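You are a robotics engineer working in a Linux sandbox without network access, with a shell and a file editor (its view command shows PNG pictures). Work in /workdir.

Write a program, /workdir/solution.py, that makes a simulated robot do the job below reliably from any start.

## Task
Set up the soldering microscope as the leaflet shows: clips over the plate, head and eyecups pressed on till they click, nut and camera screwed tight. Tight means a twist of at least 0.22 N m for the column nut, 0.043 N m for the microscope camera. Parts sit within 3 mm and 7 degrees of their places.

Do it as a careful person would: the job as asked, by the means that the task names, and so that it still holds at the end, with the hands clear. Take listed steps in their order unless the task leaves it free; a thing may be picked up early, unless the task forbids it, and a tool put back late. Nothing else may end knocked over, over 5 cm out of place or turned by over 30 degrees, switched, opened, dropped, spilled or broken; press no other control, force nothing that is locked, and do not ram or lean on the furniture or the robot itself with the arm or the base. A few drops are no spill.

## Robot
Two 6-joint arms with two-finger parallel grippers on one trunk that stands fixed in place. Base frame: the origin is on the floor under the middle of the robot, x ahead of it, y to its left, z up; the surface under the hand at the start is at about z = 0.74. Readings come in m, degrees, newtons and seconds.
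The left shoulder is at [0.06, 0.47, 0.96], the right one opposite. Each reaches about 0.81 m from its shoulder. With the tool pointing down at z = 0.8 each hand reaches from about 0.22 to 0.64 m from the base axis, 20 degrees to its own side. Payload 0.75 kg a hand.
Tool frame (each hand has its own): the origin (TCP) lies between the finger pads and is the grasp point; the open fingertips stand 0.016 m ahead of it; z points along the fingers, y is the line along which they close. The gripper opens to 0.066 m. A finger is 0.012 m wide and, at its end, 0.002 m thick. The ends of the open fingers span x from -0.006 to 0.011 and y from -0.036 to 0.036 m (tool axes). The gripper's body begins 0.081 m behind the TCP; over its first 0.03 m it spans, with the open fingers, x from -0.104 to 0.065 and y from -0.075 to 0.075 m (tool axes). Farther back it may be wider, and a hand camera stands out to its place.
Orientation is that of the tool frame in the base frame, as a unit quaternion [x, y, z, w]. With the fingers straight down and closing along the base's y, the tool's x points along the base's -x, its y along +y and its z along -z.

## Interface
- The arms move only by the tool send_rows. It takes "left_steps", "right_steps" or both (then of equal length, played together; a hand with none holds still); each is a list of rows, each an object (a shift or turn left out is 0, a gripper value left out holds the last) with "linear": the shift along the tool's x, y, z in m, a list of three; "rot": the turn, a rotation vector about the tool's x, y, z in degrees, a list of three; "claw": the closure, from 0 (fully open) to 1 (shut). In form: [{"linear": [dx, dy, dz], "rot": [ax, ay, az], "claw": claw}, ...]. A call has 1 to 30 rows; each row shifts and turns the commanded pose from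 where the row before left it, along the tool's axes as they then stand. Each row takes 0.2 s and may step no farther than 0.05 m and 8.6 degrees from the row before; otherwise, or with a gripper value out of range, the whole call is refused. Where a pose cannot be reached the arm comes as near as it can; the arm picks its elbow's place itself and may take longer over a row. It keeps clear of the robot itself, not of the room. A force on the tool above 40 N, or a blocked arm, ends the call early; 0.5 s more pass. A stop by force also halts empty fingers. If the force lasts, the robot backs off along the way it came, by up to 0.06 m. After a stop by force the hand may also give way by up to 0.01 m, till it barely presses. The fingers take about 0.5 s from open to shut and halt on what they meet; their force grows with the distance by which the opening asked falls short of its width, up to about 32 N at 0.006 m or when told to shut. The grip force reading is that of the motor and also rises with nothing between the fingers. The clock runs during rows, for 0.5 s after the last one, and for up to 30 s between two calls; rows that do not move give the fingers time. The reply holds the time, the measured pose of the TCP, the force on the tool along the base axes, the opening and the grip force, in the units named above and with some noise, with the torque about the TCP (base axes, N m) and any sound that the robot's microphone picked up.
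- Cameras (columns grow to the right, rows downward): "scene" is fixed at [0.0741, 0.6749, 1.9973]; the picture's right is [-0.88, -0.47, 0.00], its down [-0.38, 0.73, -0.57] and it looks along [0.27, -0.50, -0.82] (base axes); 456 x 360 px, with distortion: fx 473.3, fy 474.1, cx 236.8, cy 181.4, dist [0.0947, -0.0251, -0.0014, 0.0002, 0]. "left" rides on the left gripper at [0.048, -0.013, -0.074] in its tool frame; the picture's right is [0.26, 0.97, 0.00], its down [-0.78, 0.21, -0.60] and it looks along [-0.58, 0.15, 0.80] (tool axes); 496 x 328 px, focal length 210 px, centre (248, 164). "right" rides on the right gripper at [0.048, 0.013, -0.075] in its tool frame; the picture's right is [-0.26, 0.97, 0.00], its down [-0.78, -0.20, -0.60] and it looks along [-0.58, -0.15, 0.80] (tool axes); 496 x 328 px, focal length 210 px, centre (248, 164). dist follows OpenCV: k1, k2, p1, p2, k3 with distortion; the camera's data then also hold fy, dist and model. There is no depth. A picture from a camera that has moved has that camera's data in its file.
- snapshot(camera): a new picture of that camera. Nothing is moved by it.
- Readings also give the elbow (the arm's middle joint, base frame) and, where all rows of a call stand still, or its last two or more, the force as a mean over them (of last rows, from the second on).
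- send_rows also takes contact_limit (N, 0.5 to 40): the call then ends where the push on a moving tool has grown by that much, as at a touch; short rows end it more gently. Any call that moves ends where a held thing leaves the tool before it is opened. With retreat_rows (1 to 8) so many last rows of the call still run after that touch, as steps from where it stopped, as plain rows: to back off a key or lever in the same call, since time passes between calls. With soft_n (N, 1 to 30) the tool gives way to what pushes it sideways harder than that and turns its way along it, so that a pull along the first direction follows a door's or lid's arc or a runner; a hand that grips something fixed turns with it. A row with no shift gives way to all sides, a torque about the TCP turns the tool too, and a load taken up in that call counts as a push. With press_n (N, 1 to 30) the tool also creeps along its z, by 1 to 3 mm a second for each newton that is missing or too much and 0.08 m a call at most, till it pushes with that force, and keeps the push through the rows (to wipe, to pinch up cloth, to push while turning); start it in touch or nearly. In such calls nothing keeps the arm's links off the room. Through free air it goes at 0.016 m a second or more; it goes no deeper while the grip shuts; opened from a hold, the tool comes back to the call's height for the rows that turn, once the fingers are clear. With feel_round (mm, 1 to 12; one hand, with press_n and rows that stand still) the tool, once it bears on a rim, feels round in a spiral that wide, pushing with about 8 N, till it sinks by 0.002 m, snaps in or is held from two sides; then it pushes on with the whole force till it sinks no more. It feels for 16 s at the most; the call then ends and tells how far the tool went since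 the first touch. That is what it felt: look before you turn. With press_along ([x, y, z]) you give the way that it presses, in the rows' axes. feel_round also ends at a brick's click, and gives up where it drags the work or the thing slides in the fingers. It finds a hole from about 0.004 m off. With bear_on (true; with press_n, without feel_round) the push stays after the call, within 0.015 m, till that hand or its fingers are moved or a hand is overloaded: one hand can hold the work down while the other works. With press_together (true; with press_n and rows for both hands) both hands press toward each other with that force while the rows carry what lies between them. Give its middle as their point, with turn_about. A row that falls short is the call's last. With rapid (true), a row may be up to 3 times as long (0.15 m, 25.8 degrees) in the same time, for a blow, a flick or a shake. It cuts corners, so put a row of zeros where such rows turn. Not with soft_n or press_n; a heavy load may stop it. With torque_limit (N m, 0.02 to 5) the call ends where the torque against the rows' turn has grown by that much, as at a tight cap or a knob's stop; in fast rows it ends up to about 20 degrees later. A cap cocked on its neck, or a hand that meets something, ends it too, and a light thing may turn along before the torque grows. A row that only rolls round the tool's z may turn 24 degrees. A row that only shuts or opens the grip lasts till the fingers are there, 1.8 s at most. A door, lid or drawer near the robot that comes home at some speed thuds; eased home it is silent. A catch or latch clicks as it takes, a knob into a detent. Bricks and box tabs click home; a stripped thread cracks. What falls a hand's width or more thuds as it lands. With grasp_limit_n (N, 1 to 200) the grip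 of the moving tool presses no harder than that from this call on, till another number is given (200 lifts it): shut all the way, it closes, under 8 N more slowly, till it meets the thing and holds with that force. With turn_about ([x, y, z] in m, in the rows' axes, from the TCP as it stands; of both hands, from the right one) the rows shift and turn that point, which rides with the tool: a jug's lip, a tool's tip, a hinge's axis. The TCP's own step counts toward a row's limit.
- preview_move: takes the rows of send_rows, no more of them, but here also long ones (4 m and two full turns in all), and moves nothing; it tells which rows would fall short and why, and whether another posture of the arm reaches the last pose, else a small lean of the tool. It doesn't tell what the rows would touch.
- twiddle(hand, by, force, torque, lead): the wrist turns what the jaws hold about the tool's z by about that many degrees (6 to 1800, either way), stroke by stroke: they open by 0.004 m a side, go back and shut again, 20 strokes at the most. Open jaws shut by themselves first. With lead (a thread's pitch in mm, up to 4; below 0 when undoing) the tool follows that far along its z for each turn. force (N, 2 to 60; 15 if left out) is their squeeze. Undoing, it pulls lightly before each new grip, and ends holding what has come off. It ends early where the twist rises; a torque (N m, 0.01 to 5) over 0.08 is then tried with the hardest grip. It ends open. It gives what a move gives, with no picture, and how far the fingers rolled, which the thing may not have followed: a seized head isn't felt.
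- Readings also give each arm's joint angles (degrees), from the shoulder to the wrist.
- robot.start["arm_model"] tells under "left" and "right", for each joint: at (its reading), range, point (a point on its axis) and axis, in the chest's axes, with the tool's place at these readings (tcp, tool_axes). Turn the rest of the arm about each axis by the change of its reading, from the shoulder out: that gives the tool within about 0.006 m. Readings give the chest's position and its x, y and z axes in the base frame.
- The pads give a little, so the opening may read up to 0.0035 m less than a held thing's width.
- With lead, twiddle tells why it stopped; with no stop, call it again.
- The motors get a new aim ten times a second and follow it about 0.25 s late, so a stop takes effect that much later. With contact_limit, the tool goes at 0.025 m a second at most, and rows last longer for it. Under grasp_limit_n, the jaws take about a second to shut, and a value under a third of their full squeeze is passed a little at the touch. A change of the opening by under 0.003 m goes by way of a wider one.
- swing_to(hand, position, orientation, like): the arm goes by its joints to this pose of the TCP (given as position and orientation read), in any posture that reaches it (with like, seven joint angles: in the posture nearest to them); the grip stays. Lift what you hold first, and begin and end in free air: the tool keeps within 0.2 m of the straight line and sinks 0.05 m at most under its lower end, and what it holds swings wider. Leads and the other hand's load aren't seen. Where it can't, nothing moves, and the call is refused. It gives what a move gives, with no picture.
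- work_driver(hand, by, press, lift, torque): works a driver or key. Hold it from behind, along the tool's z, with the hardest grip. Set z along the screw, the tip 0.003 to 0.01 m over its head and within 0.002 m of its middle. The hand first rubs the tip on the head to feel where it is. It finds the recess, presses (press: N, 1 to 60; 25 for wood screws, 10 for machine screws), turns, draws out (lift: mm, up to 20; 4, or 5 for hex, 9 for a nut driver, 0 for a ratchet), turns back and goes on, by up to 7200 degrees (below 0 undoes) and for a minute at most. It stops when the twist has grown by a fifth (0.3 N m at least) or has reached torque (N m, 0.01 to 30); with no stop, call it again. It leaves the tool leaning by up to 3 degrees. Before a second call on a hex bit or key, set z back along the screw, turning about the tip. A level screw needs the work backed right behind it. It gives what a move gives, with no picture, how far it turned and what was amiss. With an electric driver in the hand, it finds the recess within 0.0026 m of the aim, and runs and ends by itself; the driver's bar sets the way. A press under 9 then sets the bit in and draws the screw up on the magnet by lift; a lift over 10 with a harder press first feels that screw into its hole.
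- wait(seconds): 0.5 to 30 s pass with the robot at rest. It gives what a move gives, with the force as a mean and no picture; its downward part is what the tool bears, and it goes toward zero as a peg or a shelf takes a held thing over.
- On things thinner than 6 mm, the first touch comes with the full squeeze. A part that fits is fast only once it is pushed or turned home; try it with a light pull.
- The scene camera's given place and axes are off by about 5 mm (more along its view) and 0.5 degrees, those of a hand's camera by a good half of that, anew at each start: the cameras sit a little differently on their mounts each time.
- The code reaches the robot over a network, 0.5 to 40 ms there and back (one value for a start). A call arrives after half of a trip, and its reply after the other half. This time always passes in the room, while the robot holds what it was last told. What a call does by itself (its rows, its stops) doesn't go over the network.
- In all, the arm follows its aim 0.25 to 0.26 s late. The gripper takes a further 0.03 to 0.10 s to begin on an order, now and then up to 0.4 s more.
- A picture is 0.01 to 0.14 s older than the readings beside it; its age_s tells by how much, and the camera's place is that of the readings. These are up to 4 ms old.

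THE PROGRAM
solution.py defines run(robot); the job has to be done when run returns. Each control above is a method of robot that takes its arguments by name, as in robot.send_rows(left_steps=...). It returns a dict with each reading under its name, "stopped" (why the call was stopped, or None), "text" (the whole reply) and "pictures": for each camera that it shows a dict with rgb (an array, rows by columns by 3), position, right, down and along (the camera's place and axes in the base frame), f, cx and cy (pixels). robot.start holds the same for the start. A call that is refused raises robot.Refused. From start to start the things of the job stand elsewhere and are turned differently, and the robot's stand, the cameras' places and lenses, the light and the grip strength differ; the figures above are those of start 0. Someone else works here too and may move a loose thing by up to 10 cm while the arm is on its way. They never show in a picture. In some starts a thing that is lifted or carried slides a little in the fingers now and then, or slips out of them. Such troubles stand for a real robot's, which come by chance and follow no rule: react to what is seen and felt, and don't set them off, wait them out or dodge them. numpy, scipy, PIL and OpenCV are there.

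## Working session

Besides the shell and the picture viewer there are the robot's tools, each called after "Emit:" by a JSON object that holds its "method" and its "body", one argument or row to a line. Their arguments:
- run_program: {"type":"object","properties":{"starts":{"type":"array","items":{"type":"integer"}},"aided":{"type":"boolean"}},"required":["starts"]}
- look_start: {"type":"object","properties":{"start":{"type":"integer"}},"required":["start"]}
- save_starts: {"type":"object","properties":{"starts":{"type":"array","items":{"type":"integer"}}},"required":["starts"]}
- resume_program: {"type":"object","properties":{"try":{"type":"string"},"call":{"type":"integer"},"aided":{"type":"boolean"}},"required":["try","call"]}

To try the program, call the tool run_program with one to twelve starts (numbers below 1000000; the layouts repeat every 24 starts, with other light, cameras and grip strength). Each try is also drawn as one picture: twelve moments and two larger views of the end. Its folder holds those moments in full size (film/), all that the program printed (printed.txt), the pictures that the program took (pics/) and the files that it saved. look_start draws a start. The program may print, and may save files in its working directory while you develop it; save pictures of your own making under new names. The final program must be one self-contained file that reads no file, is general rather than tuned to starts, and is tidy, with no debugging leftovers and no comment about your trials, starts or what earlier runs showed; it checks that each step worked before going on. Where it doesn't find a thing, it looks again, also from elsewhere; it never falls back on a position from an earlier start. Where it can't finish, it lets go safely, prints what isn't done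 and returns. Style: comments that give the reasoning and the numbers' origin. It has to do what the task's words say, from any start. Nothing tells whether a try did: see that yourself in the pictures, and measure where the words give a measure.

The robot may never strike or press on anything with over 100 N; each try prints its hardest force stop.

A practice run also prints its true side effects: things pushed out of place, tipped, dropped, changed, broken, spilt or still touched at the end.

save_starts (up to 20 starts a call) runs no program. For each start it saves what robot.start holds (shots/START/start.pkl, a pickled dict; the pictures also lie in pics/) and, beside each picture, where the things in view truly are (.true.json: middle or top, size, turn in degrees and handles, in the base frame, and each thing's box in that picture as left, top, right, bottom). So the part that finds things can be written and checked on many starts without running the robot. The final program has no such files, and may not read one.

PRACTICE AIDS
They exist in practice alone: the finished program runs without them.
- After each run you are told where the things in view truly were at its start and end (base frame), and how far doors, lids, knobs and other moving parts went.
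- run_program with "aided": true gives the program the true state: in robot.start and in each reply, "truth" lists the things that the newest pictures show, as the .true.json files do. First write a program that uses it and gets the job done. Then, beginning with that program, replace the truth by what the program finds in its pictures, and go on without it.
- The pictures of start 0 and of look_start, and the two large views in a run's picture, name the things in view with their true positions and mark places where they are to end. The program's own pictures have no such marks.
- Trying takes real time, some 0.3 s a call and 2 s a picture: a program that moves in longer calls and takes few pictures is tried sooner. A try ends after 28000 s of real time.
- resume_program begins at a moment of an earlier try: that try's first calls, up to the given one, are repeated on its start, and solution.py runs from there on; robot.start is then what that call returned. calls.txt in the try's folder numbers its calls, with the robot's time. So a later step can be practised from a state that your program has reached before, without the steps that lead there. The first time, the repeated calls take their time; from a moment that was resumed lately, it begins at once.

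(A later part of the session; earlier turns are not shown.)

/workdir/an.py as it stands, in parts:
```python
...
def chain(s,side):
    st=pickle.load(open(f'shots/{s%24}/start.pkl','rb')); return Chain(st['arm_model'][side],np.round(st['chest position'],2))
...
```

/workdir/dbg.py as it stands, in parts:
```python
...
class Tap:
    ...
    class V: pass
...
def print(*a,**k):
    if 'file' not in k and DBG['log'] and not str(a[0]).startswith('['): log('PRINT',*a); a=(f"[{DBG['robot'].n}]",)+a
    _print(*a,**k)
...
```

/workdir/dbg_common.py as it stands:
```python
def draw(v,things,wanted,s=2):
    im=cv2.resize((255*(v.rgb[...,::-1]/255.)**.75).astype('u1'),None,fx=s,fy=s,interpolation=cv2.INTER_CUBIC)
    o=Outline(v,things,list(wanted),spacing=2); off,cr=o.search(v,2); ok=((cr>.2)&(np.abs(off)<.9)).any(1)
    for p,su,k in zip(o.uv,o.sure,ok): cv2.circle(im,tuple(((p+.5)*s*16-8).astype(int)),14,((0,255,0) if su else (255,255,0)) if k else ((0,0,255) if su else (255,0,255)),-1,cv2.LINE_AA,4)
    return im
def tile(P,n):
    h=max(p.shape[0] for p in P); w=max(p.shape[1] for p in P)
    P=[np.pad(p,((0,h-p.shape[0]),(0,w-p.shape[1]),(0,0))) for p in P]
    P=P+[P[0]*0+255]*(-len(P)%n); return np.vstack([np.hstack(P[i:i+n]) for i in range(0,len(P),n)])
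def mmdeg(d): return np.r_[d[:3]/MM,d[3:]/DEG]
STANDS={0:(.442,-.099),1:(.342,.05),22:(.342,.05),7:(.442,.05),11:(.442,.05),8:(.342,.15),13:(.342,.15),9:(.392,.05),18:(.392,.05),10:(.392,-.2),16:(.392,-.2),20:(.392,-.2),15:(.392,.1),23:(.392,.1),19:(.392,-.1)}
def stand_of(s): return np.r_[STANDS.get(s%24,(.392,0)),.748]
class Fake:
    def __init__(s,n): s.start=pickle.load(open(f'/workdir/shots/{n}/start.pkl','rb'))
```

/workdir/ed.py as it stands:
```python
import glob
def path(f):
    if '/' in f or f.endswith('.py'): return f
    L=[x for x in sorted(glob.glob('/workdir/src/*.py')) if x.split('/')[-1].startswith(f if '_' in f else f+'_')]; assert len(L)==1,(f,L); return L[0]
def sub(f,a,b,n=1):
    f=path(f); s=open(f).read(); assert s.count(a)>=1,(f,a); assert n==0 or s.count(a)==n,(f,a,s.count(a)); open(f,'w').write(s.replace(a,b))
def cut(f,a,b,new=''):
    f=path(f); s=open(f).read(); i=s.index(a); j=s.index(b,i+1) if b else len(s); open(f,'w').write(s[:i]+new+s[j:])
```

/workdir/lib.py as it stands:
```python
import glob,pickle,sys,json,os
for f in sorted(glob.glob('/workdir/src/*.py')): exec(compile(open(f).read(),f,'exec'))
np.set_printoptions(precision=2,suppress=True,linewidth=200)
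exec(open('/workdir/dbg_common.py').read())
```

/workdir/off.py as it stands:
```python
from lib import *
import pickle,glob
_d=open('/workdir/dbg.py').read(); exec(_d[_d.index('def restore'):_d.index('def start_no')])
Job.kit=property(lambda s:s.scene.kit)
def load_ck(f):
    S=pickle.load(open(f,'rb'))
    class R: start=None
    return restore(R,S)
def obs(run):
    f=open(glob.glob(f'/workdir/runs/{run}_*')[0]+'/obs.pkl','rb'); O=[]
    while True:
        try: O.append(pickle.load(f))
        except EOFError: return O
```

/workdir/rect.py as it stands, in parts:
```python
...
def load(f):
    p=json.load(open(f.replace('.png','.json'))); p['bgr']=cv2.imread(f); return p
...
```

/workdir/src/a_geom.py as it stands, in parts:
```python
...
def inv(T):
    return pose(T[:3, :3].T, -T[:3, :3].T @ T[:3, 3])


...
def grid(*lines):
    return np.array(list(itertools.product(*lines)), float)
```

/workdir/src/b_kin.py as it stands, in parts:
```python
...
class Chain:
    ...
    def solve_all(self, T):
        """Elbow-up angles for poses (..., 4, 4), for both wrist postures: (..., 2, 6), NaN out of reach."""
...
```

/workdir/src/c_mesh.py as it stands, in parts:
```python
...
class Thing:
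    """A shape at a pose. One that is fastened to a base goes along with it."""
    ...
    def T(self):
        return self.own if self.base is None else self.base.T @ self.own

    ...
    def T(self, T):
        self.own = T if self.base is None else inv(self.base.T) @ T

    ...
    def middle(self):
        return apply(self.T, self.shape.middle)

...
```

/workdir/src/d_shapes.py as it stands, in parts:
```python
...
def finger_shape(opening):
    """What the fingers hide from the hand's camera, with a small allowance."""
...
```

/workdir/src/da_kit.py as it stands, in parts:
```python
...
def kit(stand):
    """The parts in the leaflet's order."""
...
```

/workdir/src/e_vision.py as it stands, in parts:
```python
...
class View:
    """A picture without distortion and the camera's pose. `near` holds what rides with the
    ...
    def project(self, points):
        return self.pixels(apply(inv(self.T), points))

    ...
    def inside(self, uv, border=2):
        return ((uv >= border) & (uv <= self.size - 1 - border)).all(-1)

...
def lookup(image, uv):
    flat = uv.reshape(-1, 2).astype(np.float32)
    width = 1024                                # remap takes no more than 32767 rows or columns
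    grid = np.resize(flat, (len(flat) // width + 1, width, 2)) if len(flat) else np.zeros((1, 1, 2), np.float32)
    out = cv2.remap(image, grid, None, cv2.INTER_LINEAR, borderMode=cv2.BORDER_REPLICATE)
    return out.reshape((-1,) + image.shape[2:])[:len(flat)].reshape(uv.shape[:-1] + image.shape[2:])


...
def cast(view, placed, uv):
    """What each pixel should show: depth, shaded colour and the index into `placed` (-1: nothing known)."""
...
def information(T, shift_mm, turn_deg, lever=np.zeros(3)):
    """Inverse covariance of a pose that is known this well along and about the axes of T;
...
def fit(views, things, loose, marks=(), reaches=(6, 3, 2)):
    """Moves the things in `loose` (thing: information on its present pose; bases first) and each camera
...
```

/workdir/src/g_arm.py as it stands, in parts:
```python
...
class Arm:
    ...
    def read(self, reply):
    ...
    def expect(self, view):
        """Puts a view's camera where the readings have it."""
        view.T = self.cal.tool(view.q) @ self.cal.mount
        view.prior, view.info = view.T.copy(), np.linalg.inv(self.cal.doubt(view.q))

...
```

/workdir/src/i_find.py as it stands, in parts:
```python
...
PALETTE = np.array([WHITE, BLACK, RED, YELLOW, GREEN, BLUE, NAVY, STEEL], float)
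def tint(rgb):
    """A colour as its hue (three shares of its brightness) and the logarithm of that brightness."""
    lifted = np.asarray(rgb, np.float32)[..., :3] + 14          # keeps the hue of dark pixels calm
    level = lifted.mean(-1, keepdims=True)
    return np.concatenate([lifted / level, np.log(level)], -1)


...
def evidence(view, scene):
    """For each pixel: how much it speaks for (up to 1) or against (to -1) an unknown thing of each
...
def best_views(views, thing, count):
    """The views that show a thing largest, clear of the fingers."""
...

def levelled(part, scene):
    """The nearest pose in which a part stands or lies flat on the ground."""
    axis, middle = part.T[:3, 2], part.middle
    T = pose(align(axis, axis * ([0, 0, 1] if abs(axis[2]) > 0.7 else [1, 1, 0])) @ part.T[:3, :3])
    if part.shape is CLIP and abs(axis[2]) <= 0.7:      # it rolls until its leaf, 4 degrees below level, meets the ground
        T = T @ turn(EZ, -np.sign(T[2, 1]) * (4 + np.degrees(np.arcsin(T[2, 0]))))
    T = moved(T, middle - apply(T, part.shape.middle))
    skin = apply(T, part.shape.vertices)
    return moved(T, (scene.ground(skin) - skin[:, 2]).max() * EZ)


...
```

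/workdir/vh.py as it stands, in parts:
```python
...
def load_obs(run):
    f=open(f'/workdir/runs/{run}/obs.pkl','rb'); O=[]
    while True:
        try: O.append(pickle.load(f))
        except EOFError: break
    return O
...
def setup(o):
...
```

```bash
cd /workdir; cat > t64.py <<'EOF'
import sys
A=sys.argv[1:]; sys.argv=sys.argv[:1]
src=open('vh.py').read(); __name__='x'; exec(src)
R=[]
for run in sorted(sum([glob.glob('runs/'+a+'*') for a in A],[])):
    run=run[5:]; last=-9
    for o in load_obs(run):
        gap=o['n']-last; last=o['n']
        if gap<3 or o['held'] is not None or not o['loose']: continue
        p=K[o['loose'][0]]
        if not len(p.twins) or o['parts'][o['loose'][0]][2]: continue
        v,h=setup(o); v.info=None
        if p.middle[2]>.8: continue
        T0=p.T.copy(); r=[]
        sc.parts.remove(p); votes,depth=evidence(v,sc); sc.parts.append(p)
        c=v.project(p.middle); rad=1.4*p.shape.radius*v.f/np.linalg.norm(p.middle-v.T[:3,3])
        uv=np.round(c+grid(*[np.arange(-rad,rad)]*2)); uv=uv[v.inside(uv)]
        for tw in [np.eye(4),*p.twins]:
            p.T=T0@tw
            s,c=fit([v],sc.things,{p:information(np.eye(4),2,3,p.middle-p.T[:3,3])},(),(4,2,2))[p]
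            placed=v.placed(sc.things); d,col,which=cast(v,placed,uv); own=which==[t for t,_ in placed].index(p)
            k=np.linalg.norm(tint(col[own])[:,None,:3]-tint(PALETTE)[:,:3],axis=2)+.1*np.abs(tint(col[own])[:,None,3]-tint(PALETTE)[:,3]); k=np.where(col[own,3]>0,7,k[:,:7].argmin(1))
            r.append((s,c,votes[uv[own,1].astype(int),uv[own,0].astype(int),k].sum(),own.sum()))
        R.append((run,o['n'],p.name,np.array(r)))
pickle.dump(R,open('tw_'+A[0]+'.pkl','wb'))
EOF
export OMP_NUM_THREADS=1 OPENBLAS_NUM_THREADS=1; time (python t64.py 059 058 & python t64.py 057 054 053; wait)
cat > t65.py <<'EOF'
import pickle,numpy as np
np.set_printoptions(precision=2,suppress=True,linewidth=200)
R=pickle.load(open('tw_059.pkl','rb'))+pickle.load(open('tw_057.pkl','rb'))
for name in sorted({r[2] for r in R}):
    L=[r for r in R if r[2]==name]
    def lead(r): m=r[3][:,2]; return (m[1:].max()-m[0])/(r[3][0,3]+1)
    def lead2(r): m=r[3][:,0]; return (m[1+r[3][1:,2].argmax()]-m[0])
    L.sort(key=lambda r:lead(r)+lead2(r),reverse=True); print(name,len(L),np.percentile([lead(r) for r in L],[5,50,90,95,100]),np.percentile([lead(r)+lead2(r) for r in L],[5,50,90,95,100]))
    for r in L[:5]: print('   ',r[0],r[1],f'{lead(r):.2f} {lead2(r):.2f} own {r[3][0,0]:.2f}')
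EOF
python t65.py; python vh.py 059_start56:714 059_start56:743 059_start56:859 057_start39:1079 057_start28:351 059_start61:193
```

```text
Traceback (most recent call last):
  File "/workdir/t64.py", line 7, in <module>
    for o in load_obs(run):
             ~~~~~~~~^^^^^
  File "<string>", line 6, in load_obs
FileNotFoundError: [Errno 2] No such file or directory: '/workdir/runs/053_start11/obs.pkl'

real	0m55.577s
user	0m55.726s
sys	0m0.767s
Traceback (most recent call last):
  File "/workdir/t65.py", line 8, in <module>
    L.sort(key=lambda r:lead(r)+lead2(r),reverse=True); print(name,len(L),np.percentile([lead(r) for r in L],[5,50,90,95,100]),np.percentile([lead(r)+lead2(r) for r in L],[5,50,90,95,100]))
    ~~~~~~^^^^^^^^^^^^^^^^^^^^^^^^^^^^^^^^^^^^^^^^^^^^
  File "/workdir/t65.py", line 8, in <lambda>
    L.sort(key=lambda r:lead(r)+lead2(r),reverse=True); print(name,len(L),np.percentile([lead(r) for r in L],[5,50,90,95,100]),np.percentile([lead(r)+lead2(r) for r in L],[5,50,90,95,100]))
                        ~~~~^^^
  File "/workdir/t65.py", line 6, in lead
    def lead(r): m=r[3][:,2]; return (m[1:].max()-m[0])/(r[3][0,3]+1)
                   ~~~~^^^^^
IndexError: index 2 is out of bounds for axis 1 with size 2
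```

View /workdir/v/a.jpg

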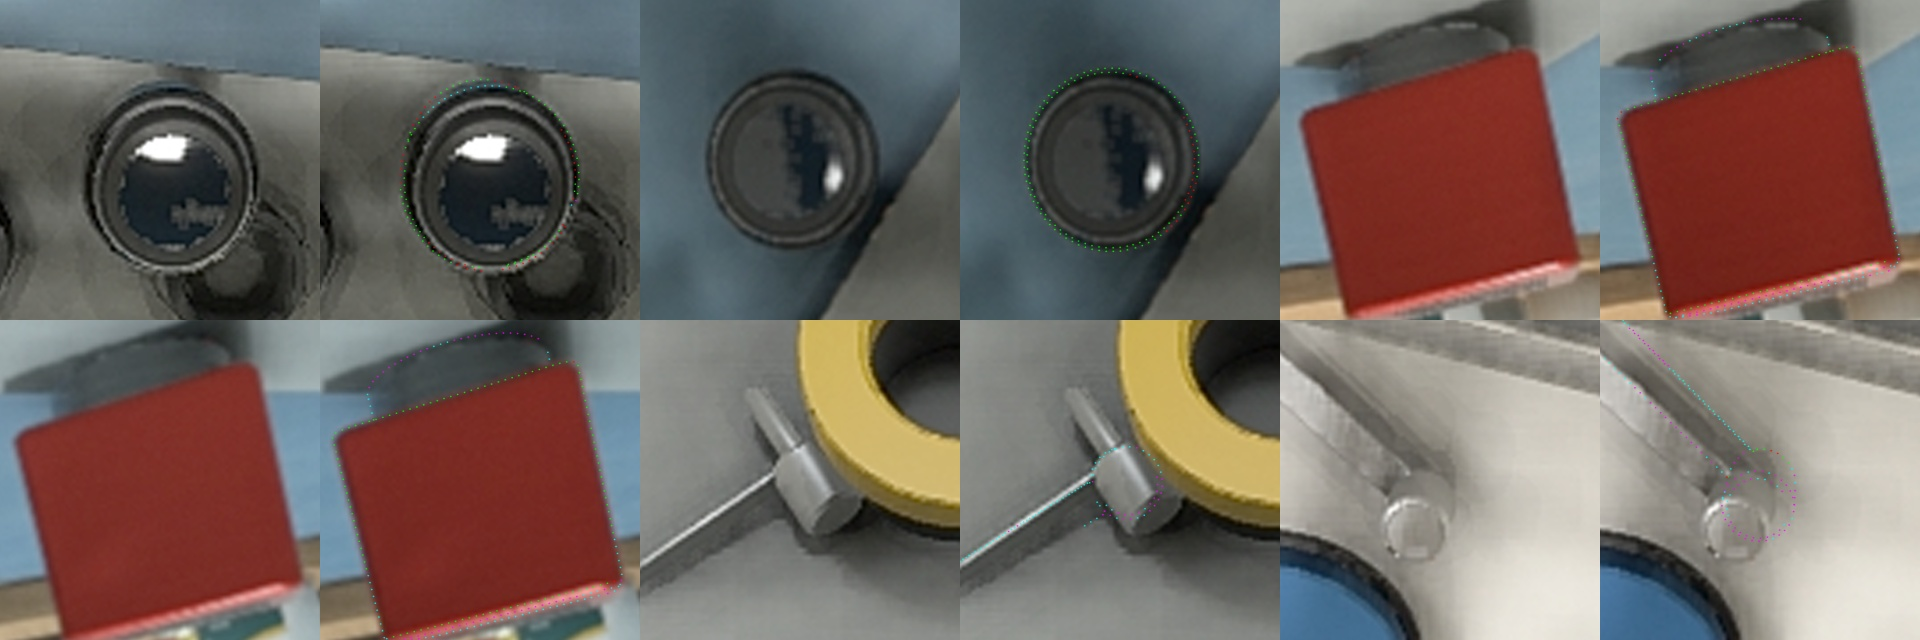

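```bash
cd /workdir; export OMP_NUM_THREADS=1 OPENBLAS_NUM_THREADS=1; python t64.py 057 054; python t65.py; cat off.py; ls runs/059_start52 | head -30; ls runs/059_start52/pics | head -80 | tr '\n' ' '
```

```text
camera adapter 28 [-0.31 -0.16 -0.04  0.    0.04] [-0.51 -0.42 -0.17 -0.1  -0.01]
    059_start59 892 0.04 -0.05 own 0.74
    059_start52 761 -0.10 0.01 own 0.76
    054_start42 736 0.01 -0.13 own 0.76
    057_start28 1125 -0.08 -0.11 own 0.84
    059_start61 1036 -0.11 -0.11 own 0.78
eyecup 61 [-0.15 -0.08 -0.03 -0.03 -0.02] [-0.6  -0.5  -0.39 -0.37 -0.28]
    057_start39 994 -0.06 -0.22 own 0.80
    059_start60 1113 -0.02 -0.28 own 0.96
    059_start63 851 -0.04 -0.30 own 0.70
    059_start50 799 -0.09 -0.27 own 0.66
    059_start60 1086 -0.06 -0.33 own 0.72
eyepiece 64 [-0.35 -0.1   0.1   0.15  0.48] [-0.75 -0.4  -0.14 -0.02  0.35]
    059_start56 714 0.12 0.23 own 0.70
    054_start24 721 0.48 -0.17 own 0.84
    059_start56 743 -0.08 0.08 own 0.81
    057_start41 987 0.20 -0.21 own 0.85
    057_start40 655 0.10 -0.19 own 0.74
microscope camera 34 [-0.02 -0.    0.08  0.11  0.18] [-0.25 -0.12 -0.05  0.    0.3 ]
    059_start52 787 0.18 0.11 own 0.79
    059_start56 859 0.04 -0.02 own 0.85
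    057_start39 1079 0.03 -0.03 own 0.83
    057_start70 1072 0.10 -0.14 own 0.87
    057_start70 988 0.12 -0.17 own 0.86
stage clip 456 [-0.24 -0.02  0.08  0.14  0.32] [-0.47 -0.21 -0.04 -0.01  0.32]
    054_start29 239 0.10 0.22 own 0.47
    057_start32 201 0.21 -0.02 own 0.28
    054_start24 158 0.30 -0.13 own 0.82
    059_start65 173 0.32 -0.16 own 0.74
    057_start70 200 0.26 -0.11 own 0.63
from lib import *
import pickle,glob
_d=open('/workdir/dbg.py').read(); exec(_d[_d.index('def restore'):_d.index('def start_no')])
Job.kit=property(lambda s:s.scene.kit)
def load_ck(f):
    S=pickle.load(open(f,'rb'))
    class R: start=None
    return restore(R,S)
def obs(run):
    f=open(glob.glob(f'/workdir/runs/{run}_*')[0]+'/obs.pkl','rb'); O=[]
    while True:
        try: O.append(pickle.load(f))
        except EOFError: return O
calls.txt
ck_111.pkl
ck_138.pkl
ck_220.pkl
ck_223.pkl
ck_252.pkl
ck_278.pkl
ck_330.pkl
ck_555.pkl
ck_579.pkl
ck_615.pkl
ck_645.pkl
ck_673.pkl
ck_699.pkl
ck_727.pkl
ck_757.pkl
ck_783.pkl
ck_86.pkl
film
film.png
im_1065.jpg
im_111.jpg
im_1116.jpg
im_138.jpg
im_168.jpg
im_206.jpg
im_220.jpg
im_223.jpg
im_252.jpg
im_278.jpg
000_left.json 000_left.png 000_right.json 000_right.png 000_scene.json 000_scene.png 006_scene.json 006_scene.png 010_left.json 010_left.png 012_left.json 012_left.png 015_left.json 015_left.png 021_right.json 021_right.png 024_right.json 024_right.png 028_right.json 028_right.png 032_right.json 032_right.png 034_right.json 034_right.png 037_right.json 037_right.png 039_right.json 039_right.png 042_right.json 042_right.png 044_right.json 044_right.png 046_right.json 046_right.png 049_right.json 049_right.png 055_left.json 055_left.png 058_left.json 058_left.png 060_left.json 060_left.png 062_left.json 062_left.png 065_left.json 065_left.png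 067_left.json 067_left.png 070_left.json 070_left.png 072_left.json 072_left.png 076_left.json 076_left.png 078_left.json 078_left.png 080_left.json 080_left.png 083_left.json 083_left.png 085_left.json 085_left.png 087_left.json 087_left.png 093_right.json 093_right.png 095_right.json 095_right.png 098_right.json 098_right.png 1002_left.json 1002_left.png 1005_left.json 1005_left.png 1008_left.json 1008_left.png 100_right.json 100_right.png 1011_left.json 1011_left.png 
```

```bash
cd /workdir; cat src/h_sur*
```

```text
# ---------------------------------------------------------------- a first look round

WORK_X, WORK_Y = (-0.19, 0.38), (-0.59, 0.59)           # the bench within the arms' reach, in the board's axes


def sweep(T, xs, ys, yaws, score):
    """Slides a pose over the table to where it scores best, on a coarse grid and then on a fine one."""
    for fine in (False, True):
        tried = grid(xs, ys, yaws)
        places = poses(turns(EZ, tried[:, 2])[:, :3, :3] @ T[:3, :3], T[:3, 3] + tried * [1, 1, 0])
        T = places[score(T, places, fine).argmax()]
        xs, ys, yaws = (np.linspace(-1.5, 1.5, 13) * (line[1] - line[0]) for line in (xs, ys, yaws))
    return T


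def find_board(views, scene):
    """The board with the stand, by their edges in the scene camera's pictures; an arm may hide them in any one.
    Returns the share of those edges that the best picture shows."""
    def score(T, places, fine):
        scene.set_board(T)
        outline = Outline(views[0], [scene.trunk] + scene.fixed, scene.marks, spacing=3, most=40)
        motions = inv(views[0].T) @ places @ inv(T) @ views[0].T
        return sum(np.maximum(edge_scores(view, outline, motions, 1.2 if fine else 2.5), 0) ** 2 for view in views)

    scene.set_board(sweep(shift(0.42, 0, TABLE_Z + BOARD_THICKNESS), np.arange(-.16, .17, .012), np.arange(-.36, .37, .012),
                          np.arange(-30, 31, 2.5), score))
    found = [np.array(list(fit([view], scene.things, {}, scene.marks, (2,)).values())) for view in views]
    return max(np.average(one[:, 0], weights=one[:, 1] + 1) for one in found)


def find_leaflet(views, scene):
    """The leaflet behind the board: where the pictures are bright just within its outline and less so just outside.
    An arm may hide it from any one camera, so all pictures count."""
    ups, acrosses = np.linspace(25, 270, 7), np.linspace(-190, 190, 8)

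    def outline(grown):
        points = np.vstack([grid([0], [-210 - grown, 210 + grown], ups), grid([0], acrosses, [-grown, 297 + grown])])
        return apply(turn(EY, 30), points * MM)

    def score(_, places, fine):
        total = np.zeros(len(places))
        for view in views:
            red = view.smooth(1)[..., 0]                # the blue table is dark in it
            paper, seen = np.minimum(red / np.quantile(red, 0.97), 1), inv(view.T) @ places
            within, outside = (view.pixels(carry(seen, outline(k * (4 if fine else 10)))) for k in (-1, 1))
            total += ((lookup(paper, within) - lookup(paper, outside)) * view.inside(within) * view.inside(outside)).sum(1)
        return total

    scene.leaflet.T = sweep(scene.board.T @ at(180, 300, -8), np.arange(-.03, .13, .015), np.arange(-.24, .25, .015),
                            np.arange(-24, 25, 3), score)


def in_sight(arm, q, points):
    """Which points the hand's camera would show in these postures, with their offsets from it."""
    cameras = arm.cal.tool(q) @ arm.cal.mount
    offsets = points - cameras[:, None, :3, 3]
    local = offsets @ cameras[:, :3, :3]
    u, v = (local[..., k] / np.maximum(local[..., 2], 1e-4) for k in (0, 1))
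    # The open fingers leave free the picture's top and a strip down its middle.
    free = (v < -0.28) | (np.abs(u) < 0.24)
    return free & (np.abs(u) < 1.1) & (np.abs(v) < 0.72) & (local[..., 2] > 0.04), offsets


def outlooks(arm, centres, distances, rng):
    """Free postures from which the hand's camera looks at these points from various sides."""
    count = len(centres)
    outward = np.degrees(np.arctan2(*(centres - arm.chain.shoulder)[:, 1::-1].T))
    T = (turns(EZ, outward + rng.uniform(-70, 70, count)) @ turns(EY, 180 - rng.uniform(-15, 55, count))
         @ turns(EZ, rng.uniform(-100, 100, count)))
    ray = arm.cal.mount[:3, :3] @ unit([0, -0.45, 1])
    T[:, :3, 3] = centres - np.einsum("nij,nj->ni", T[:, :3, :3], arm.cal.mount[:3, 3] + np.outer(distances, ray))
    q = arm.angles(T)
    return q[(arm.room(q) > 8) & (np.abs(q[:, 3]) < 80 * DEG) & (np.abs(q[:, 5]) < 130 * DEG)]


def plan_survey(arms, scene, spots, views, count, distances, rng):
    """Postures that, added to some views, see each of the spots from near by and from several sides."""
    def sightings(arm, q):
        seen, offsets = in_sight(arm, q, spots)
        far, ray = np.linalg.norm(offsets, axis=2), unit(offsets)
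        return (np.eye(3) - ray[..., None] * ray[..., None, :]) * (seen * (0.3 / np.maximum(far, 0.2)) ** 3)[..., None, None]

    options, gains, balls = [], [], hand_balls(Arm.WIDEST)
    for arm in arms:
        q = outlooks(arm, spots[rng.integers(len(spots), size=2500)], rng.uniform(*distances, 2500), rng)
        # Parts may stand anywhere: the hand stays 25 mm above the tallest.
        q = q[(carry(arm.cal.tool(q), balls[:, :3])[..., 2] - balls[:, 3]).min(1) > TABLE_Z + 0.123][:300]
        q = q[arm.gaps(q, Arm.WIDEST) > 25 * MM]
        gains.append(sightings(arm, q))
        options += [(arm, posture) for posture in q]
    gains, chosen = np.concatenate(gains), []
    known = sum((sightings(view.arm, view.q[None])[0] for view in views), np.tile(0.3 * np.eye(3), (len(spots), 1, 1)))
    for _ in range(min(count, len(options))):
        best = np.trace(np.linalg.inv(known + gains), axis1=2, axis2=3).sum(1).argmin()
        known, gains[best] = known + gains[best], 0
        chosen.append(options[best])
    return chosen


def in_turn(postures, start):
    """Orders postures so that each is near the one before."""
    left, ordered = list(postures), []
    while left:
        start = left.pop(int(np.argmin([np.abs(q - start).max() for q in left])))
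        ordered.append(start)
    return ordered


def orient(view, scene):
    """Fits a hand camera's pose to the board and the stand, and teaches its arm. Returns whether that worked."""
    view.arm.expect(view)
    doubt = 2.5 * np.degrees(np.sqrt(np.diag(np.linalg.inv(view.info))[3:].max()))
    if doubt > 1.5:
        aim_camera(view, scene.things, scene.marks, min(np.ceil(doubt) + 1, 8))
    view.info = np.linalg.inv(np.linalg.inv(view.info) + 25 * UNMODELLED)
    found = fit([view], scene.things, {}, scene.marks, (8, 5, 3, 2) if doubt > 1.5 else (5, 3, 2))
    share, count = np.array(list(found.values())).T
    good = count.sum() > 60 and share @ count > 0.45 * count.sum()
    if good:
        view.arm.cal.learn([view])
    return good


def tour(scene, planned):
    """Takes a picture from each planned posture."""
    views = []
    for arm in sorted(scene.arms, key=lambda arm: arm.parked):
        for k, posture in enumerate(in_turn([q for owner, q in planned if owner is arm], arm.q)):
            try:
                scene.use(arm).travel(posture, anchored=k == 0)
            except NoWay:
                continue
            views.append(arm.look())
            orient(views[-1], scene)
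    for view in views:
        view.arm.expect(view)
        view.info = None
    return views


def find_trunk(views, scene):
    """The scene's axes are those in which the scene camera has placed the board, some 20 mm off the base's.
    The arms' feet and then the beam's edges tell where the trunk stands in them."""
    scene.trunk.T = pose(None, scene.chest + np.mean([arm.cal.values[:3] for arm in scene.arms], 0))
    fit(views, scene.things, {scene.trunk: information(scene.trunk.T, (8, 0.1, 1), (0.01, 0.01, 0.5))}, (), (12, 8, 4, 2))


def bench_spots(scene):
    spots = apply(scene.board.T, grid(np.arange(*WORK_X, .045)[:-1] + .03, np.arange(*WORK_Y, .045)[:-2] + .05, [0.02]))
    near = np.min([np.linalg.norm(spots - arm.chain.shoulder, axis=1) for arm in scene.arms], 0) < 0.74
    return spots[near & (scene.clearance(spots[:, None] + 0.08 * EZ, 0.04, [scene.stand] + scene.parts) > 0)]


def overview(robot, scene):
    """Places board and leaflet by the scene camera, with the arms in other postures until the board shows.
    A board that is in sight shows a third of its edges at least, one fitted to an arm half of that."""
    views = [View(robot.start["pictures"]["scene"])]
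    find_board(views, scene)
    find_leaflet(views, scene)
    for swing in (0, 35, 70):
        for arm in scene.arms:
            arm.travel(arm.parking + np.r_[np.sign(arm.parking[0]) * swing * DEG, np.zeros(5)])
        views.append(View(robot.snapshot(camera="scene")["pictures"]["scene"]))
        if find_board(views, scene) > 0.3:
            find_leaflet(views, scene)
            return views
    raise Trouble("the stand is nowhere to be seen")


def first_survey(robot, scene, rng):
    """Pictures of the whole bench from the hands' cameras, which are calibrated on the way."""
    overviews, planned = overview(robot, scene), []
    for arm in scene.arms:
        # The stand has the most edges, so the first looks go to it, from sides as different as may be.
        q = outlooks(arm, np.tile(apply(scene.stand.T, [-0.03, 0, 0.02]), (600, 1)), rng.uniform(0.27, 0.33, 600), rng)
        q = q[(arm.gaps(q, Arm.WIDEST) > 29 * MM) & (arm.cal.tool(q)[:, 2, 3] > TABLE_Z + 0.18)]
        planned += [(arm, q[k]) for k in (np.abs(q[:, 5]).argmin(), q[:, 5].argmin(), q[:, 5].argmax())]
    views = tour(scene, planned)
    find_trunk(views, scene)
    find_leaflet(overviews + views, scene)
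    views += tour(scene, plan_survey(scene.arms, scene, bench_spots(scene), views, 16, (0.24, 0.36), rng))
    for view in views:
        orient(view, scene)
    for view in views:
        view.arm.expect(view)
        view.info = None
    find_trunk(views, scene)
    find_leaflet(views, scene)
    fit(views, scene.things, {scene.leaflet: information(scene.leaflet.T, (15, 15, 2), (0.5, 1.5, 3))}, (), (12, 8, 4, 2))
    return views
```

```bash
cd /workdir; cat runs/059_start52/pics/010_left.json; echo; cat lib.py; cat src/b_kin.py | sed -n 1,89p; cat dbg_common.py | head -40
```

```text
{"position": [0.2334, 0.0781, 1.0293], "right": [0.8216, 0.5314, 0.2066], "down": [0.2086, -0.6175, 0.7584], "along": [0.5306, -0.5799, -0.6181], "f": 210.4, "cx": 248.0, "cy": 164.0, "age_s": 0.03}
import glob,pickle,sys,json,os
for f in sorted(glob.glob('/workdir/src/*.py')): exec(compile(open(f).read(),f,'exec'))
np.set_printoptions(precision=2,suppress=True,linewidth=200)
exec(open('/workdir/dbg_common.py').read())

# ---------------------------------------------------------------- the arms' geometry

class Chain:
    """One arm as six turning joints. Angles are radians about +z, +y, +y, +z, +y, +z of the
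    arm stretched upward, in which posture the tool's axes are those of the base."""

    AXES = np.array([EZ, EY, EY, EZ, EY, EZ])
    MOVING = [0, 1, 3, 4, 5, 6]                 # the readings' third joint is a dummy

    def __init__(self, model, chest):
        points = np.array(model["point"], float)[self.MOVING]
        axes = unit(np.array(model["axis"], float)[self.MOVING])
        at = np.array(model["at"], float)[self.MOVING] * DEG
        undo, self.points, self.signs = np.eye(4), np.zeros((6, 3)), np.zeros(6)
        for j in range(6):
            self.points[j] = apply(undo, points[j]) + chest
            self.signs[j] = np.sign(undo[:3, :3] @ axes[j] @ self.AXES[j])
            R = rot(-axes[j] * at[j])
            undo = undo @ pose(R, points[j] - R @ points[j])
        self.tcp = apply(undo, model["tcp"]) + chest
        self.shoulder = self.points[1].copy()
        self.points[:, 1] = self.tcp[1] = self.shoulder[1]
        self.points[3:, 0] = self.tcp[0] = self.points[2, 0]
        self.limits = np.sort(np.array(model["range"], float)[self.MOVING] * DEG * self.signs[:, None])
        upper = self.points[2] - self.shoulder
        self.upper, self.crank = np.linalg.norm(upper), np.arctan2(upper[0], upper[2])
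        self.limits[2, 0] = self.crank + 8 * DEG            # a stretched elbow counts as a stop
        self.fore = self.points[4, 2] - self.points[2, 2]
        self.hand = self.tcp[2] - self.points[4, 2]

    def frames(self, q):
        """For angles (..., 6): the tool's pose, and each joint's point and axis."""
        R, p = np.eye(3), np.zeros(3)
        points, axes = np.zeros(q.shape + (3,)), np.zeros(q.shape + (3,))
        for j, axis in enumerate(self.AXES):
            points[..., j, :], axes[..., j, :] = R @ self.points[j] + p, R @ axis
            K, angle = np.cross(np.eye(3), axis), q[..., j, None, None]
            R = R @ (np.eye(3) + np.sin(angle) * K + (1 - np.cos(angle)) * (K @ K))
            p = points[..., j, :] - R @ self.points[j]
        return poses(R, R @ self.tcp + p), points, axes

    def forward(self, q):
        return self.frames(q)[0]

    def jacobian(self, q, point=None):
        """Shift of a point that rides with the tool (else the TCP), and the tool's turn, per radian of each joint."""
        T, points, axes = self.frames(q)
        point = T[..., :3, 3] if point is None else point
        return np.concatenate([np.cross(axes, point[..., None, :] - points), axes], -1).swapaxes(-1, -2)

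    def weight(self, q):
        """Gravity's torque on each joint, for link masses (kg) typical of an arm of this size."""
        T, points, axes = self.frames(q)
        shoulder, elbow, wrist = (points[..., j, :] for j in (1, 2, 4))
        links = [(0.8, (shoulder + elbow) / 2, 1), (0.75, elbow + 0.6 * (wrist - elbow), 3),
                 (0.8, (T @ [-0.02, 0, -0.125, 1])[..., :3], 5)]
        return sum((np.cross(centre[..., None, :] - points, -9.81 * mass * EZ) * axes).sum(-1) * (np.arange(6) <= last)
                   for mass, centre, last in links)

    def solve_all(self, T):
        """Elbow-up angles for poses (..., 4, 4), for both wrist postures: (..., 2, 6), NaN out of reach."""
        w = T[..., :3, 3] - self.hand * T[..., :3, 2] - self.shoulder
        waist, out, far = np.arctan2(w[..., 1], w[..., 0]), np.hypot(w[..., 0], w[..., 1]), np.linalg.norm(w, axis=-1)
        with np.errstate(invalid="ignore"):
            bend = np.arccos((far ** 2 - self.upper ** 2 - self.fore ** 2) / (2 * self.upper * self.fore))
        lift = np.arctan2(out, w[..., 2]) - np.arctan2(self.fore * np.sin(bend), self.upper + self.fore * np.cos(bend))
        c, s, cp, sp = np.cos(waist), np.sin(waist), np.cos(lift + bend), np.sin(lift + bend)
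        fore = np.stack([np.stack([c * cp, s * cp, -sp], -1), np.stack([-s, c, 0 * c], -1),
                         np.stack([c * sp, s * sp, cp], -1)], -2)
        M = fore @ T[..., :3, :3]
        pitch = np.arccos(np.clip(M[..., 2, 2], -1, 1))
        return np.stack([np.stack([waist, lift - self.crank, bend + self.crank,
                                   np.arctan2(k * M[..., 1, 2], k * M[..., 0, 2]), k * pitch,
                                   np.arctan2(k * M[..., 2, 1], -k * M[..., 2, 0])], -1) for k in (1, -1)], -2)

    def solve(self, T, near):
        """The angles for one pose that lie nearest to the given ones, or None."""
        both = self.solve_all(T)
        if np.isnan(both).any():
            return None
        return both[np.abs(both - near).sum(1).argmin()]

    def rooms(self, q):
        """Degrees left to each joint's nearer stop."""
        return np.nan_to_num(np.degrees(np.minimum(q - self.limits[:, 0], self.limits[:, 1] - q)), nan=-99)

    def room(self, q):
        return self.rooms(q).min(-1)
def draw(v,things,wanted,s=2):
    im=cv2.resize((255*(v.rgb[...,::-1]/255.)**.75).astype('u1'),None,fx=s,fy=s,interpolation=cv2.INTER_CUBIC)
    o=Outline(v,things,list(wanted),spacing=2); off,cr=o.search(v,2); ok=((cr>.2)&(np.abs(off)<.9)).any(1)
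    for p,su,k in zip(o.uv,o.sure,ok): cv2.circle(im,tuple(((p+.5)*s*16-8).astype(int)),14,((0,255,0) if su else (255,255,0)) if k else ((0,0,255) if su else (255,0,255)),-1,cv2.LINE_AA,4)
    return im
def tile(P,n):
    h=max(p.shape[0] for p in P); w=max(p.shape[1] for p in P)
    P=[np.pad(p,((0,h-p.shape[0]),(0,w-p.shape[1]),(0,0))) for p in P]
    P=P+[P[0]*0+255]*(-len(P)%n); return np.vstack([np.hstack(P[i:i+n]) for i in range(0,len(P),n)])
def mmdeg(d): return np.r_[d[:3]/MM,d[3:]/DEG]
STANDS={0:(.442,-.099),1:(.342,.05),22:(.342,.05),7:(.442,.05),11:(.442,.05),8:(.342,.15),13:(.342,.15),9:(.392,.05),18:(.392,.05),10:(.392,-.2),16:(.392,-.2),20:(.392,-.2),15:(.392,.1),23:(.392,.1),19:(.392,-.1)}
def stand_of(s): return np.r_[STANDS.get(s%24,(.392,0)),.748]
class Fake:
    def __init__(s,n): s.start=pickle.load(open(f'/workdir/shots/{n}/start.pkl','rb'))
```

```bash
cd /workdir; cat >> off.py <<'EOF'
def first_ck(run): return sorted(glob.glob(f'/workdir/runs/{run}/ck_*.pkl'),key=lambda s:int(s.split('_')[-1][:-4]))[0]
def survey_views(run):
    f=first_ck(run); job=load_ck(f); n=int(f.split('_')[-1][:-4]); V=[]
    for p in sorted(glob.glob(f'/workdir/runs/{run}/pics/*.json')):
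        k,side=os.path.basename(p)[:-5].split('_')
        if side=='scene' or not 0<int(k)<=n+1: continue
        d=json.load(open(p)); d['rgb']=cv2.imread(p[:-4]+'png')[...,::-1]; v=View(d); a=[a for a in job.scene.arms if a.side==side][0]
        v.arm=a; v.q=a.chain.solve_all(v.T@inv(a.cal.given))[0]; v.near=[Thing(finger_shape(.066),inv(a.cal.mount),'fingers')]; a.expect(v); v.info=None; V.append(v)
    return job,V
EOF
cat > e.py <<'EOF'
from ed import *
sub('i_f','''def levelled(part, scene):''','''def red_misfit(part, views, scene):
    """The camera is nearly a cube, and its steel ring shows poorly against the bench, but well where it hides the red.
    Returns the share of the red pixels, seen or expected, that are not both."""
    wrong, red = 0, 1
    for view in views:
        reach = 1.2 * part.shape.radius * view.f / np.linalg.norm(part.middle - view.T[:3, 3])
        uv = view.project(part.middle) + grid(*[np.linspace(-reach, reach, 60)] * 2)
        uv, placed = uv[view.inside(uv)], view.placed([t for t in scene.things if t is not part] + [part])
        _, colour, which = cast(view, placed, uv)
        clear = ~np.isin(which, [k for k, (thing, _) in enumerate(placed) if thing in view.near])
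        seen, expected = (tint(rgb[clear])[:, 0] > 1.3 for rgb in (lookup(view.rgb, uv), colour))
        wrong, red = wrong + (seen ^ expected).sum(), red + (seen | expected).sum()
    return wrong / red


def levelled(part, scene):''')
EOF
python e.py; cat > t66.py <<'EOF'
from off import *
for run in sorted(sum([glob.glob('runs/'+a+'*') for a in sys.argv[1:]],[])):
    run=run[5:]; job,V=survey_views(run); sc=job.scene; p=job.kit[15]; T0=p.T.copy(); r=[]
    for tw in [np.eye(4),*p.twins]:
        p.T=T0@tw; vs=best_views(V,p,5)
        s,c=fit(vs,sc.things,{p:information(np.eye(4),6,15,p.middle-p.T[:3,3])},(),(6,3,2))[p]
        r.append((s,red_misfit(p,vs,sc),red_misfit(p,best_views(V,p,10),sc)))
    r=np.array(r); print(run,f'{T0[2,2]:.1f}',r[:,0],r[:,1],r[:,2],flush=True)
EOF
export OMP_NUM_THREADS=1 OPENBLAS_NUM_THREADS=1; time (python t66.py 059 058 >o1.txt & python t66.py 057 054 > o2.txt; wait); cat o1.txt o2.txt
```

```text
058_start26 1.0 [0.92 0.48 0.7  0.54 0.61 0.51] [0.11 0.31 0.19 0.24 0.24 0.34] [0.13 0.31 0.2  0.23 0.32 0.28]
058_start28 0.0 [0.85 0.62 0.26 0.49 0.51 0.81] [0.18 0.28 0.49 0.36 0.35 0.23] [0.23 0.3  0.5  0.36 0.35 0.3 ]
058_start31 1.0 [0.69 0.45 0.5  0.43 0.49 0.49] [0.08 0.22 0.24 0.28 0.18 0.29] [0.13 0.28 0.25 0.27 0.24 0.31]
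058_start32 1.0 [0.68 0.49 0.41 0.42 0.45 0.43] [0.17 0.18 0.3  0.25 0.27 0.38] [0.17 0.2  0.31 0.32 0.24 0.36]
058_start39 1.0 [0.78 0.5  0.49 0.46 0.62 0.51] [0.14 0.21 0.25 0.29 0.16 0.34] [0.18 0.33 0.23 0.28 0.2  0.32]
058_start44 1.0 [0.63 0.49 0.65 0.5  0.44 0.47] [0.12 0.28 0.1  0.16 0.26 0.27] [0.13 0.31 0.15 0.2  0.28 0.26]
058_start48 1.0 [0.83 0.57 0.52 0.64 0.51 0.49] [0.09 0.11 0.26 0.16 0.23 0.29] [0.14 0.14 0.26 0.32 0.25 0.29]
058_start49 1.0 [0.87 0.56 0.5  0.6  0.71 0.61] [0.12 0.2  0.26 0.27 0.14 0.32] [0.13 0.22 0.29 0.25 0.17 0.32]
058_start51 1.0 [0.8  0.59 0.44 0.52 0.46 0.65] [0.08 0.13 0.25 0.23 0.22 0.2 ] [0.09 0.15 0.28 0.26 0.19 0.25]
058_start53 1.0 [0.78 0.48 0.42 0.39 0.53 0.65] [0.07 0.15 0.27 0.25 0.2  0.23] [0.1  0.2  0.23 0.33 0.15 0.27]
058_start54 1.0 [0.64 0.39 0.54 0.39 0.51 0.47] [0.08 0.3  0.13 0.23 0.14 0.29] [0.1  0.33 0.13 0.21 0.24 0.28]
058_start57 1.0 [0.79 0.46 0.51 0.58 0.42 0.67] [0.07 0.17 0.23 0.11 0.31 0.24] [0.07 0.16 0.23 0.12 0.27 0.27]
059_start50 1.0 [0.67 0.46 0.52 0.47 0.44 0.47] [0.12 0.24 0.24 0.16 0.28 0.28] [0.14 0.21 0.29 0.18 0.29 0.29]
059_start52 -0.0 [0.74 0.42 0.58 0.56 0.55 0.75] [0.31 0.61 0.35 0.35 0.44 0.24] [0.4  0.66 0.4  0.44 0.45 0.31]
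059_start55 1.0 [0.78 0.49 0.51 0.53 0.4  0.51] [0.05 0.22 0.11 0.16 0.2  0.29] [0.09 0.21 0.19 0.17 0.24 0.3 ]
059_start56 1.0 [0.67 0.4  0.57 0.45 0.46 0.48] [0.11 0.29 0.16 0.17 0.19 0.35] [0.09 0.29 0.14 0.14 0.23 0.32]
059_start58 1.0 [0.83 0.62 0.61 0.49 0.53 0.49] [0.06 0.13 0.23 0.23 0.09 0.31] [0.09 0.17 0.22 0.24 0.13 0.29]
059_start59 1.0 [0.82 0.57 0.41 0.51 0.47 0.57] [0.12 0.17 0.33 0.18 0.25 0.32] [0.18 0.2  0.41 0.27 0.25 0.29]
059_start60 1.0 [0.85 0.59 0.56 0.49 0.63 0.58] [0.09 0.17 0.19 0.23 0.22 0.35] [0.17 0.23 0.2  0.31 0.27 0.33]
059_start61 1.0 [0.63 0.49 0.44 0.47 0.44 0.42] [0.18 0.22 0.32 0.26 0.27 0.39] [0.16 0.19 0.36 0.27 0.24 0.33]
059_start62 1.0 [0.73 0.44 0.43 0.45 0.47 0.52] [0.08 0.23 0.23 0.21 0.19 0.3 ] [0.12 0.28 0.22 0.26 0.17 0.3 ]
059_start63 1.0 [0.75 0.47 0.56 0.57 0.41 0.5 ] [0.09 0.17 0.14 0.13 0.25 0.31] [0.14 0.19 0.19 0.17 0.33 0.31]
059_start64 1.0 [0.74 0.52 0.41 0.44 0.56 0.53] [0.09 0.14 0.29 0.26 0.17 0.31] [0.14 0.17 0.33 0.33 0.21 0.31]
059_start65 1.0 [0.78 0.54 0.55 0.57 0.5  0.53] [0.09 0.27 0.21 0.18 0.17 0.32] [0.1  0.29 0.2  0.18 0.19 0.3 ]
054_start24 1.0 [0.72 0.45 0.43 0.44 0.5  0.49] [0.1  0.23 0.19 0.22 0.13 0.31] [0.18 0.32 0.24 0.3  0.17 0.32]
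054_start27 1.0 [0.81 0.5  0.56 0.49 0.49 0.61] [0.04 0.24 0.1  0.2  0.15 0.25] [0.07 0.23 0.14 0.19 0.24 0.27]
054_start29 1.0 [0.61 0.47 0.54 0.51 0.36 0.4 ] [0.1  0.22 0.19 0.17 0.3  0.33] [0.1  0.25 0.18 0.22 0.27 0.29]
054_start37 1.0 [0.7  0.37 0.64 0.6  0.49 0.58] [0.11 0.33 0.19 0.18 0.27 0.25] [0.17 0.38 0.23 0.22 0.28 0.29]
054_start42 -0.0 [0.79 0.59 0.42 0.49 0.57 0.76] [0.23 0.33 0.53 0.42 0.38 0.32] [0.31 0.4  0.57 0.47 0.47 0.4 ]
054_start43 1.0 [0.66 0.47 0.56 0.44 0.53 0.47] [0.13 0.18 0.22 0.27 0.14 0.38] [0.13 0.14 0.23 0.27 0.16 0.36]
054_start46 1.0 [0.65 0.44 0.54 0.44 0.46 0.44] [0.09 0.23 0.19 0.2  0.19 0.34] [0.09 0.25 0.24 0.21 0.22 0.33]
054_start47 1.0 [0.83 0.52 0.62 0.52 0.52 0.6 ] [0.06 0.24 0.15 0.25 0.14 0.28] [0.08 0.25 0.16 0.26 0.19 0.29]
057_start26 1.0 [0.92 0.61 0.5  0.46 0.68 0.62] [0.11 0.24 0.23 0.31 0.19 0.28] [0.14 0.33 0.23 0.3  0.21 0.29]
057_start28 0.0 [0.84 0.61 0.37 0.5  0.48 0.78] [0.18 0.28 0.52 0.36 0.35 0.24] [0.23 0.3  0.55 0.36 0.35 0.3 ]
057_start31 1.0 [0.69 0.55 0.48 0.52 0.47 0.58] [0.06 0.14 0.26 0.18 0.24 0.28] [0.11 0.22 0.25 0.24 0.24 0.3 ]
057_start32 1.0 [0.71 0.52 0.43 0.51 0.44 0.47] [0.17 0.24 0.26 0.17 0.33 0.34] [0.18 0.22 0.31 0.21 0.26 0.36]
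057_start33 1.0 [0.81 0.58 0.4  0.59 0.47 0.61] [0.1  0.15 0.31 0.21 0.22 0.29] [0.12 0.16 0.3  0.28 0.19 0.28]
057_start34 1.0 [0.69 0.45 0.47 0.47 0.52 0.39] [0.07 0.24 0.14 0.21 0.17 0.33] [0.08 0.26 0.12 0.19 0.19 0.31]
057_start39 1.0 [0.81 0.65 0.48 0.57 0.53 0.52] [0.15 0.21 0.27 0.26 0.21 0.37] [0.15 0.22 0.26 0.34 0.19 0.33]
057_start40 1.0 [0.77 0.5  0.46 0.56 0.52 0.53] [0.08 0.15 0.28 0.15 0.25 0.3 ] [0.12 0.19 0.33 0.19 0.28 0.31]
057_start41 1.0 [0.87 0.46 0.67 0.52 0.54 0.66] [0.07 0.25 0.13 0.19 0.24 0.26] [0.08 0.26 0.14 0.18 0.25 0.26]
057_start44 1.0 [0.64 0.46 0.51 0.45 0.64 0.49] [0.11 0.24 0.16 0.32 0.09 0.28] [0.12 0.29 0.17 0.32 0.14 0.25]
057_start45 1.0 [0.75 0.66 0.47 0.56 0.47 0.53] [0.07 0.07 0.32 0.18 0.12 0.28] [0.12 0.13 0.33 0.21 0.19 0.29]
057_start70 1.0 [0.75 0.48 0.5  0.44 0.54 0.5 ] [0.05 0.09 0.21 0.18 0.2  0.32] [0.07 0.09 0.23 0.18 0.22 0.3 ]
real	0m45.877s
user	1m19.424s
sys	0m1.927s
```

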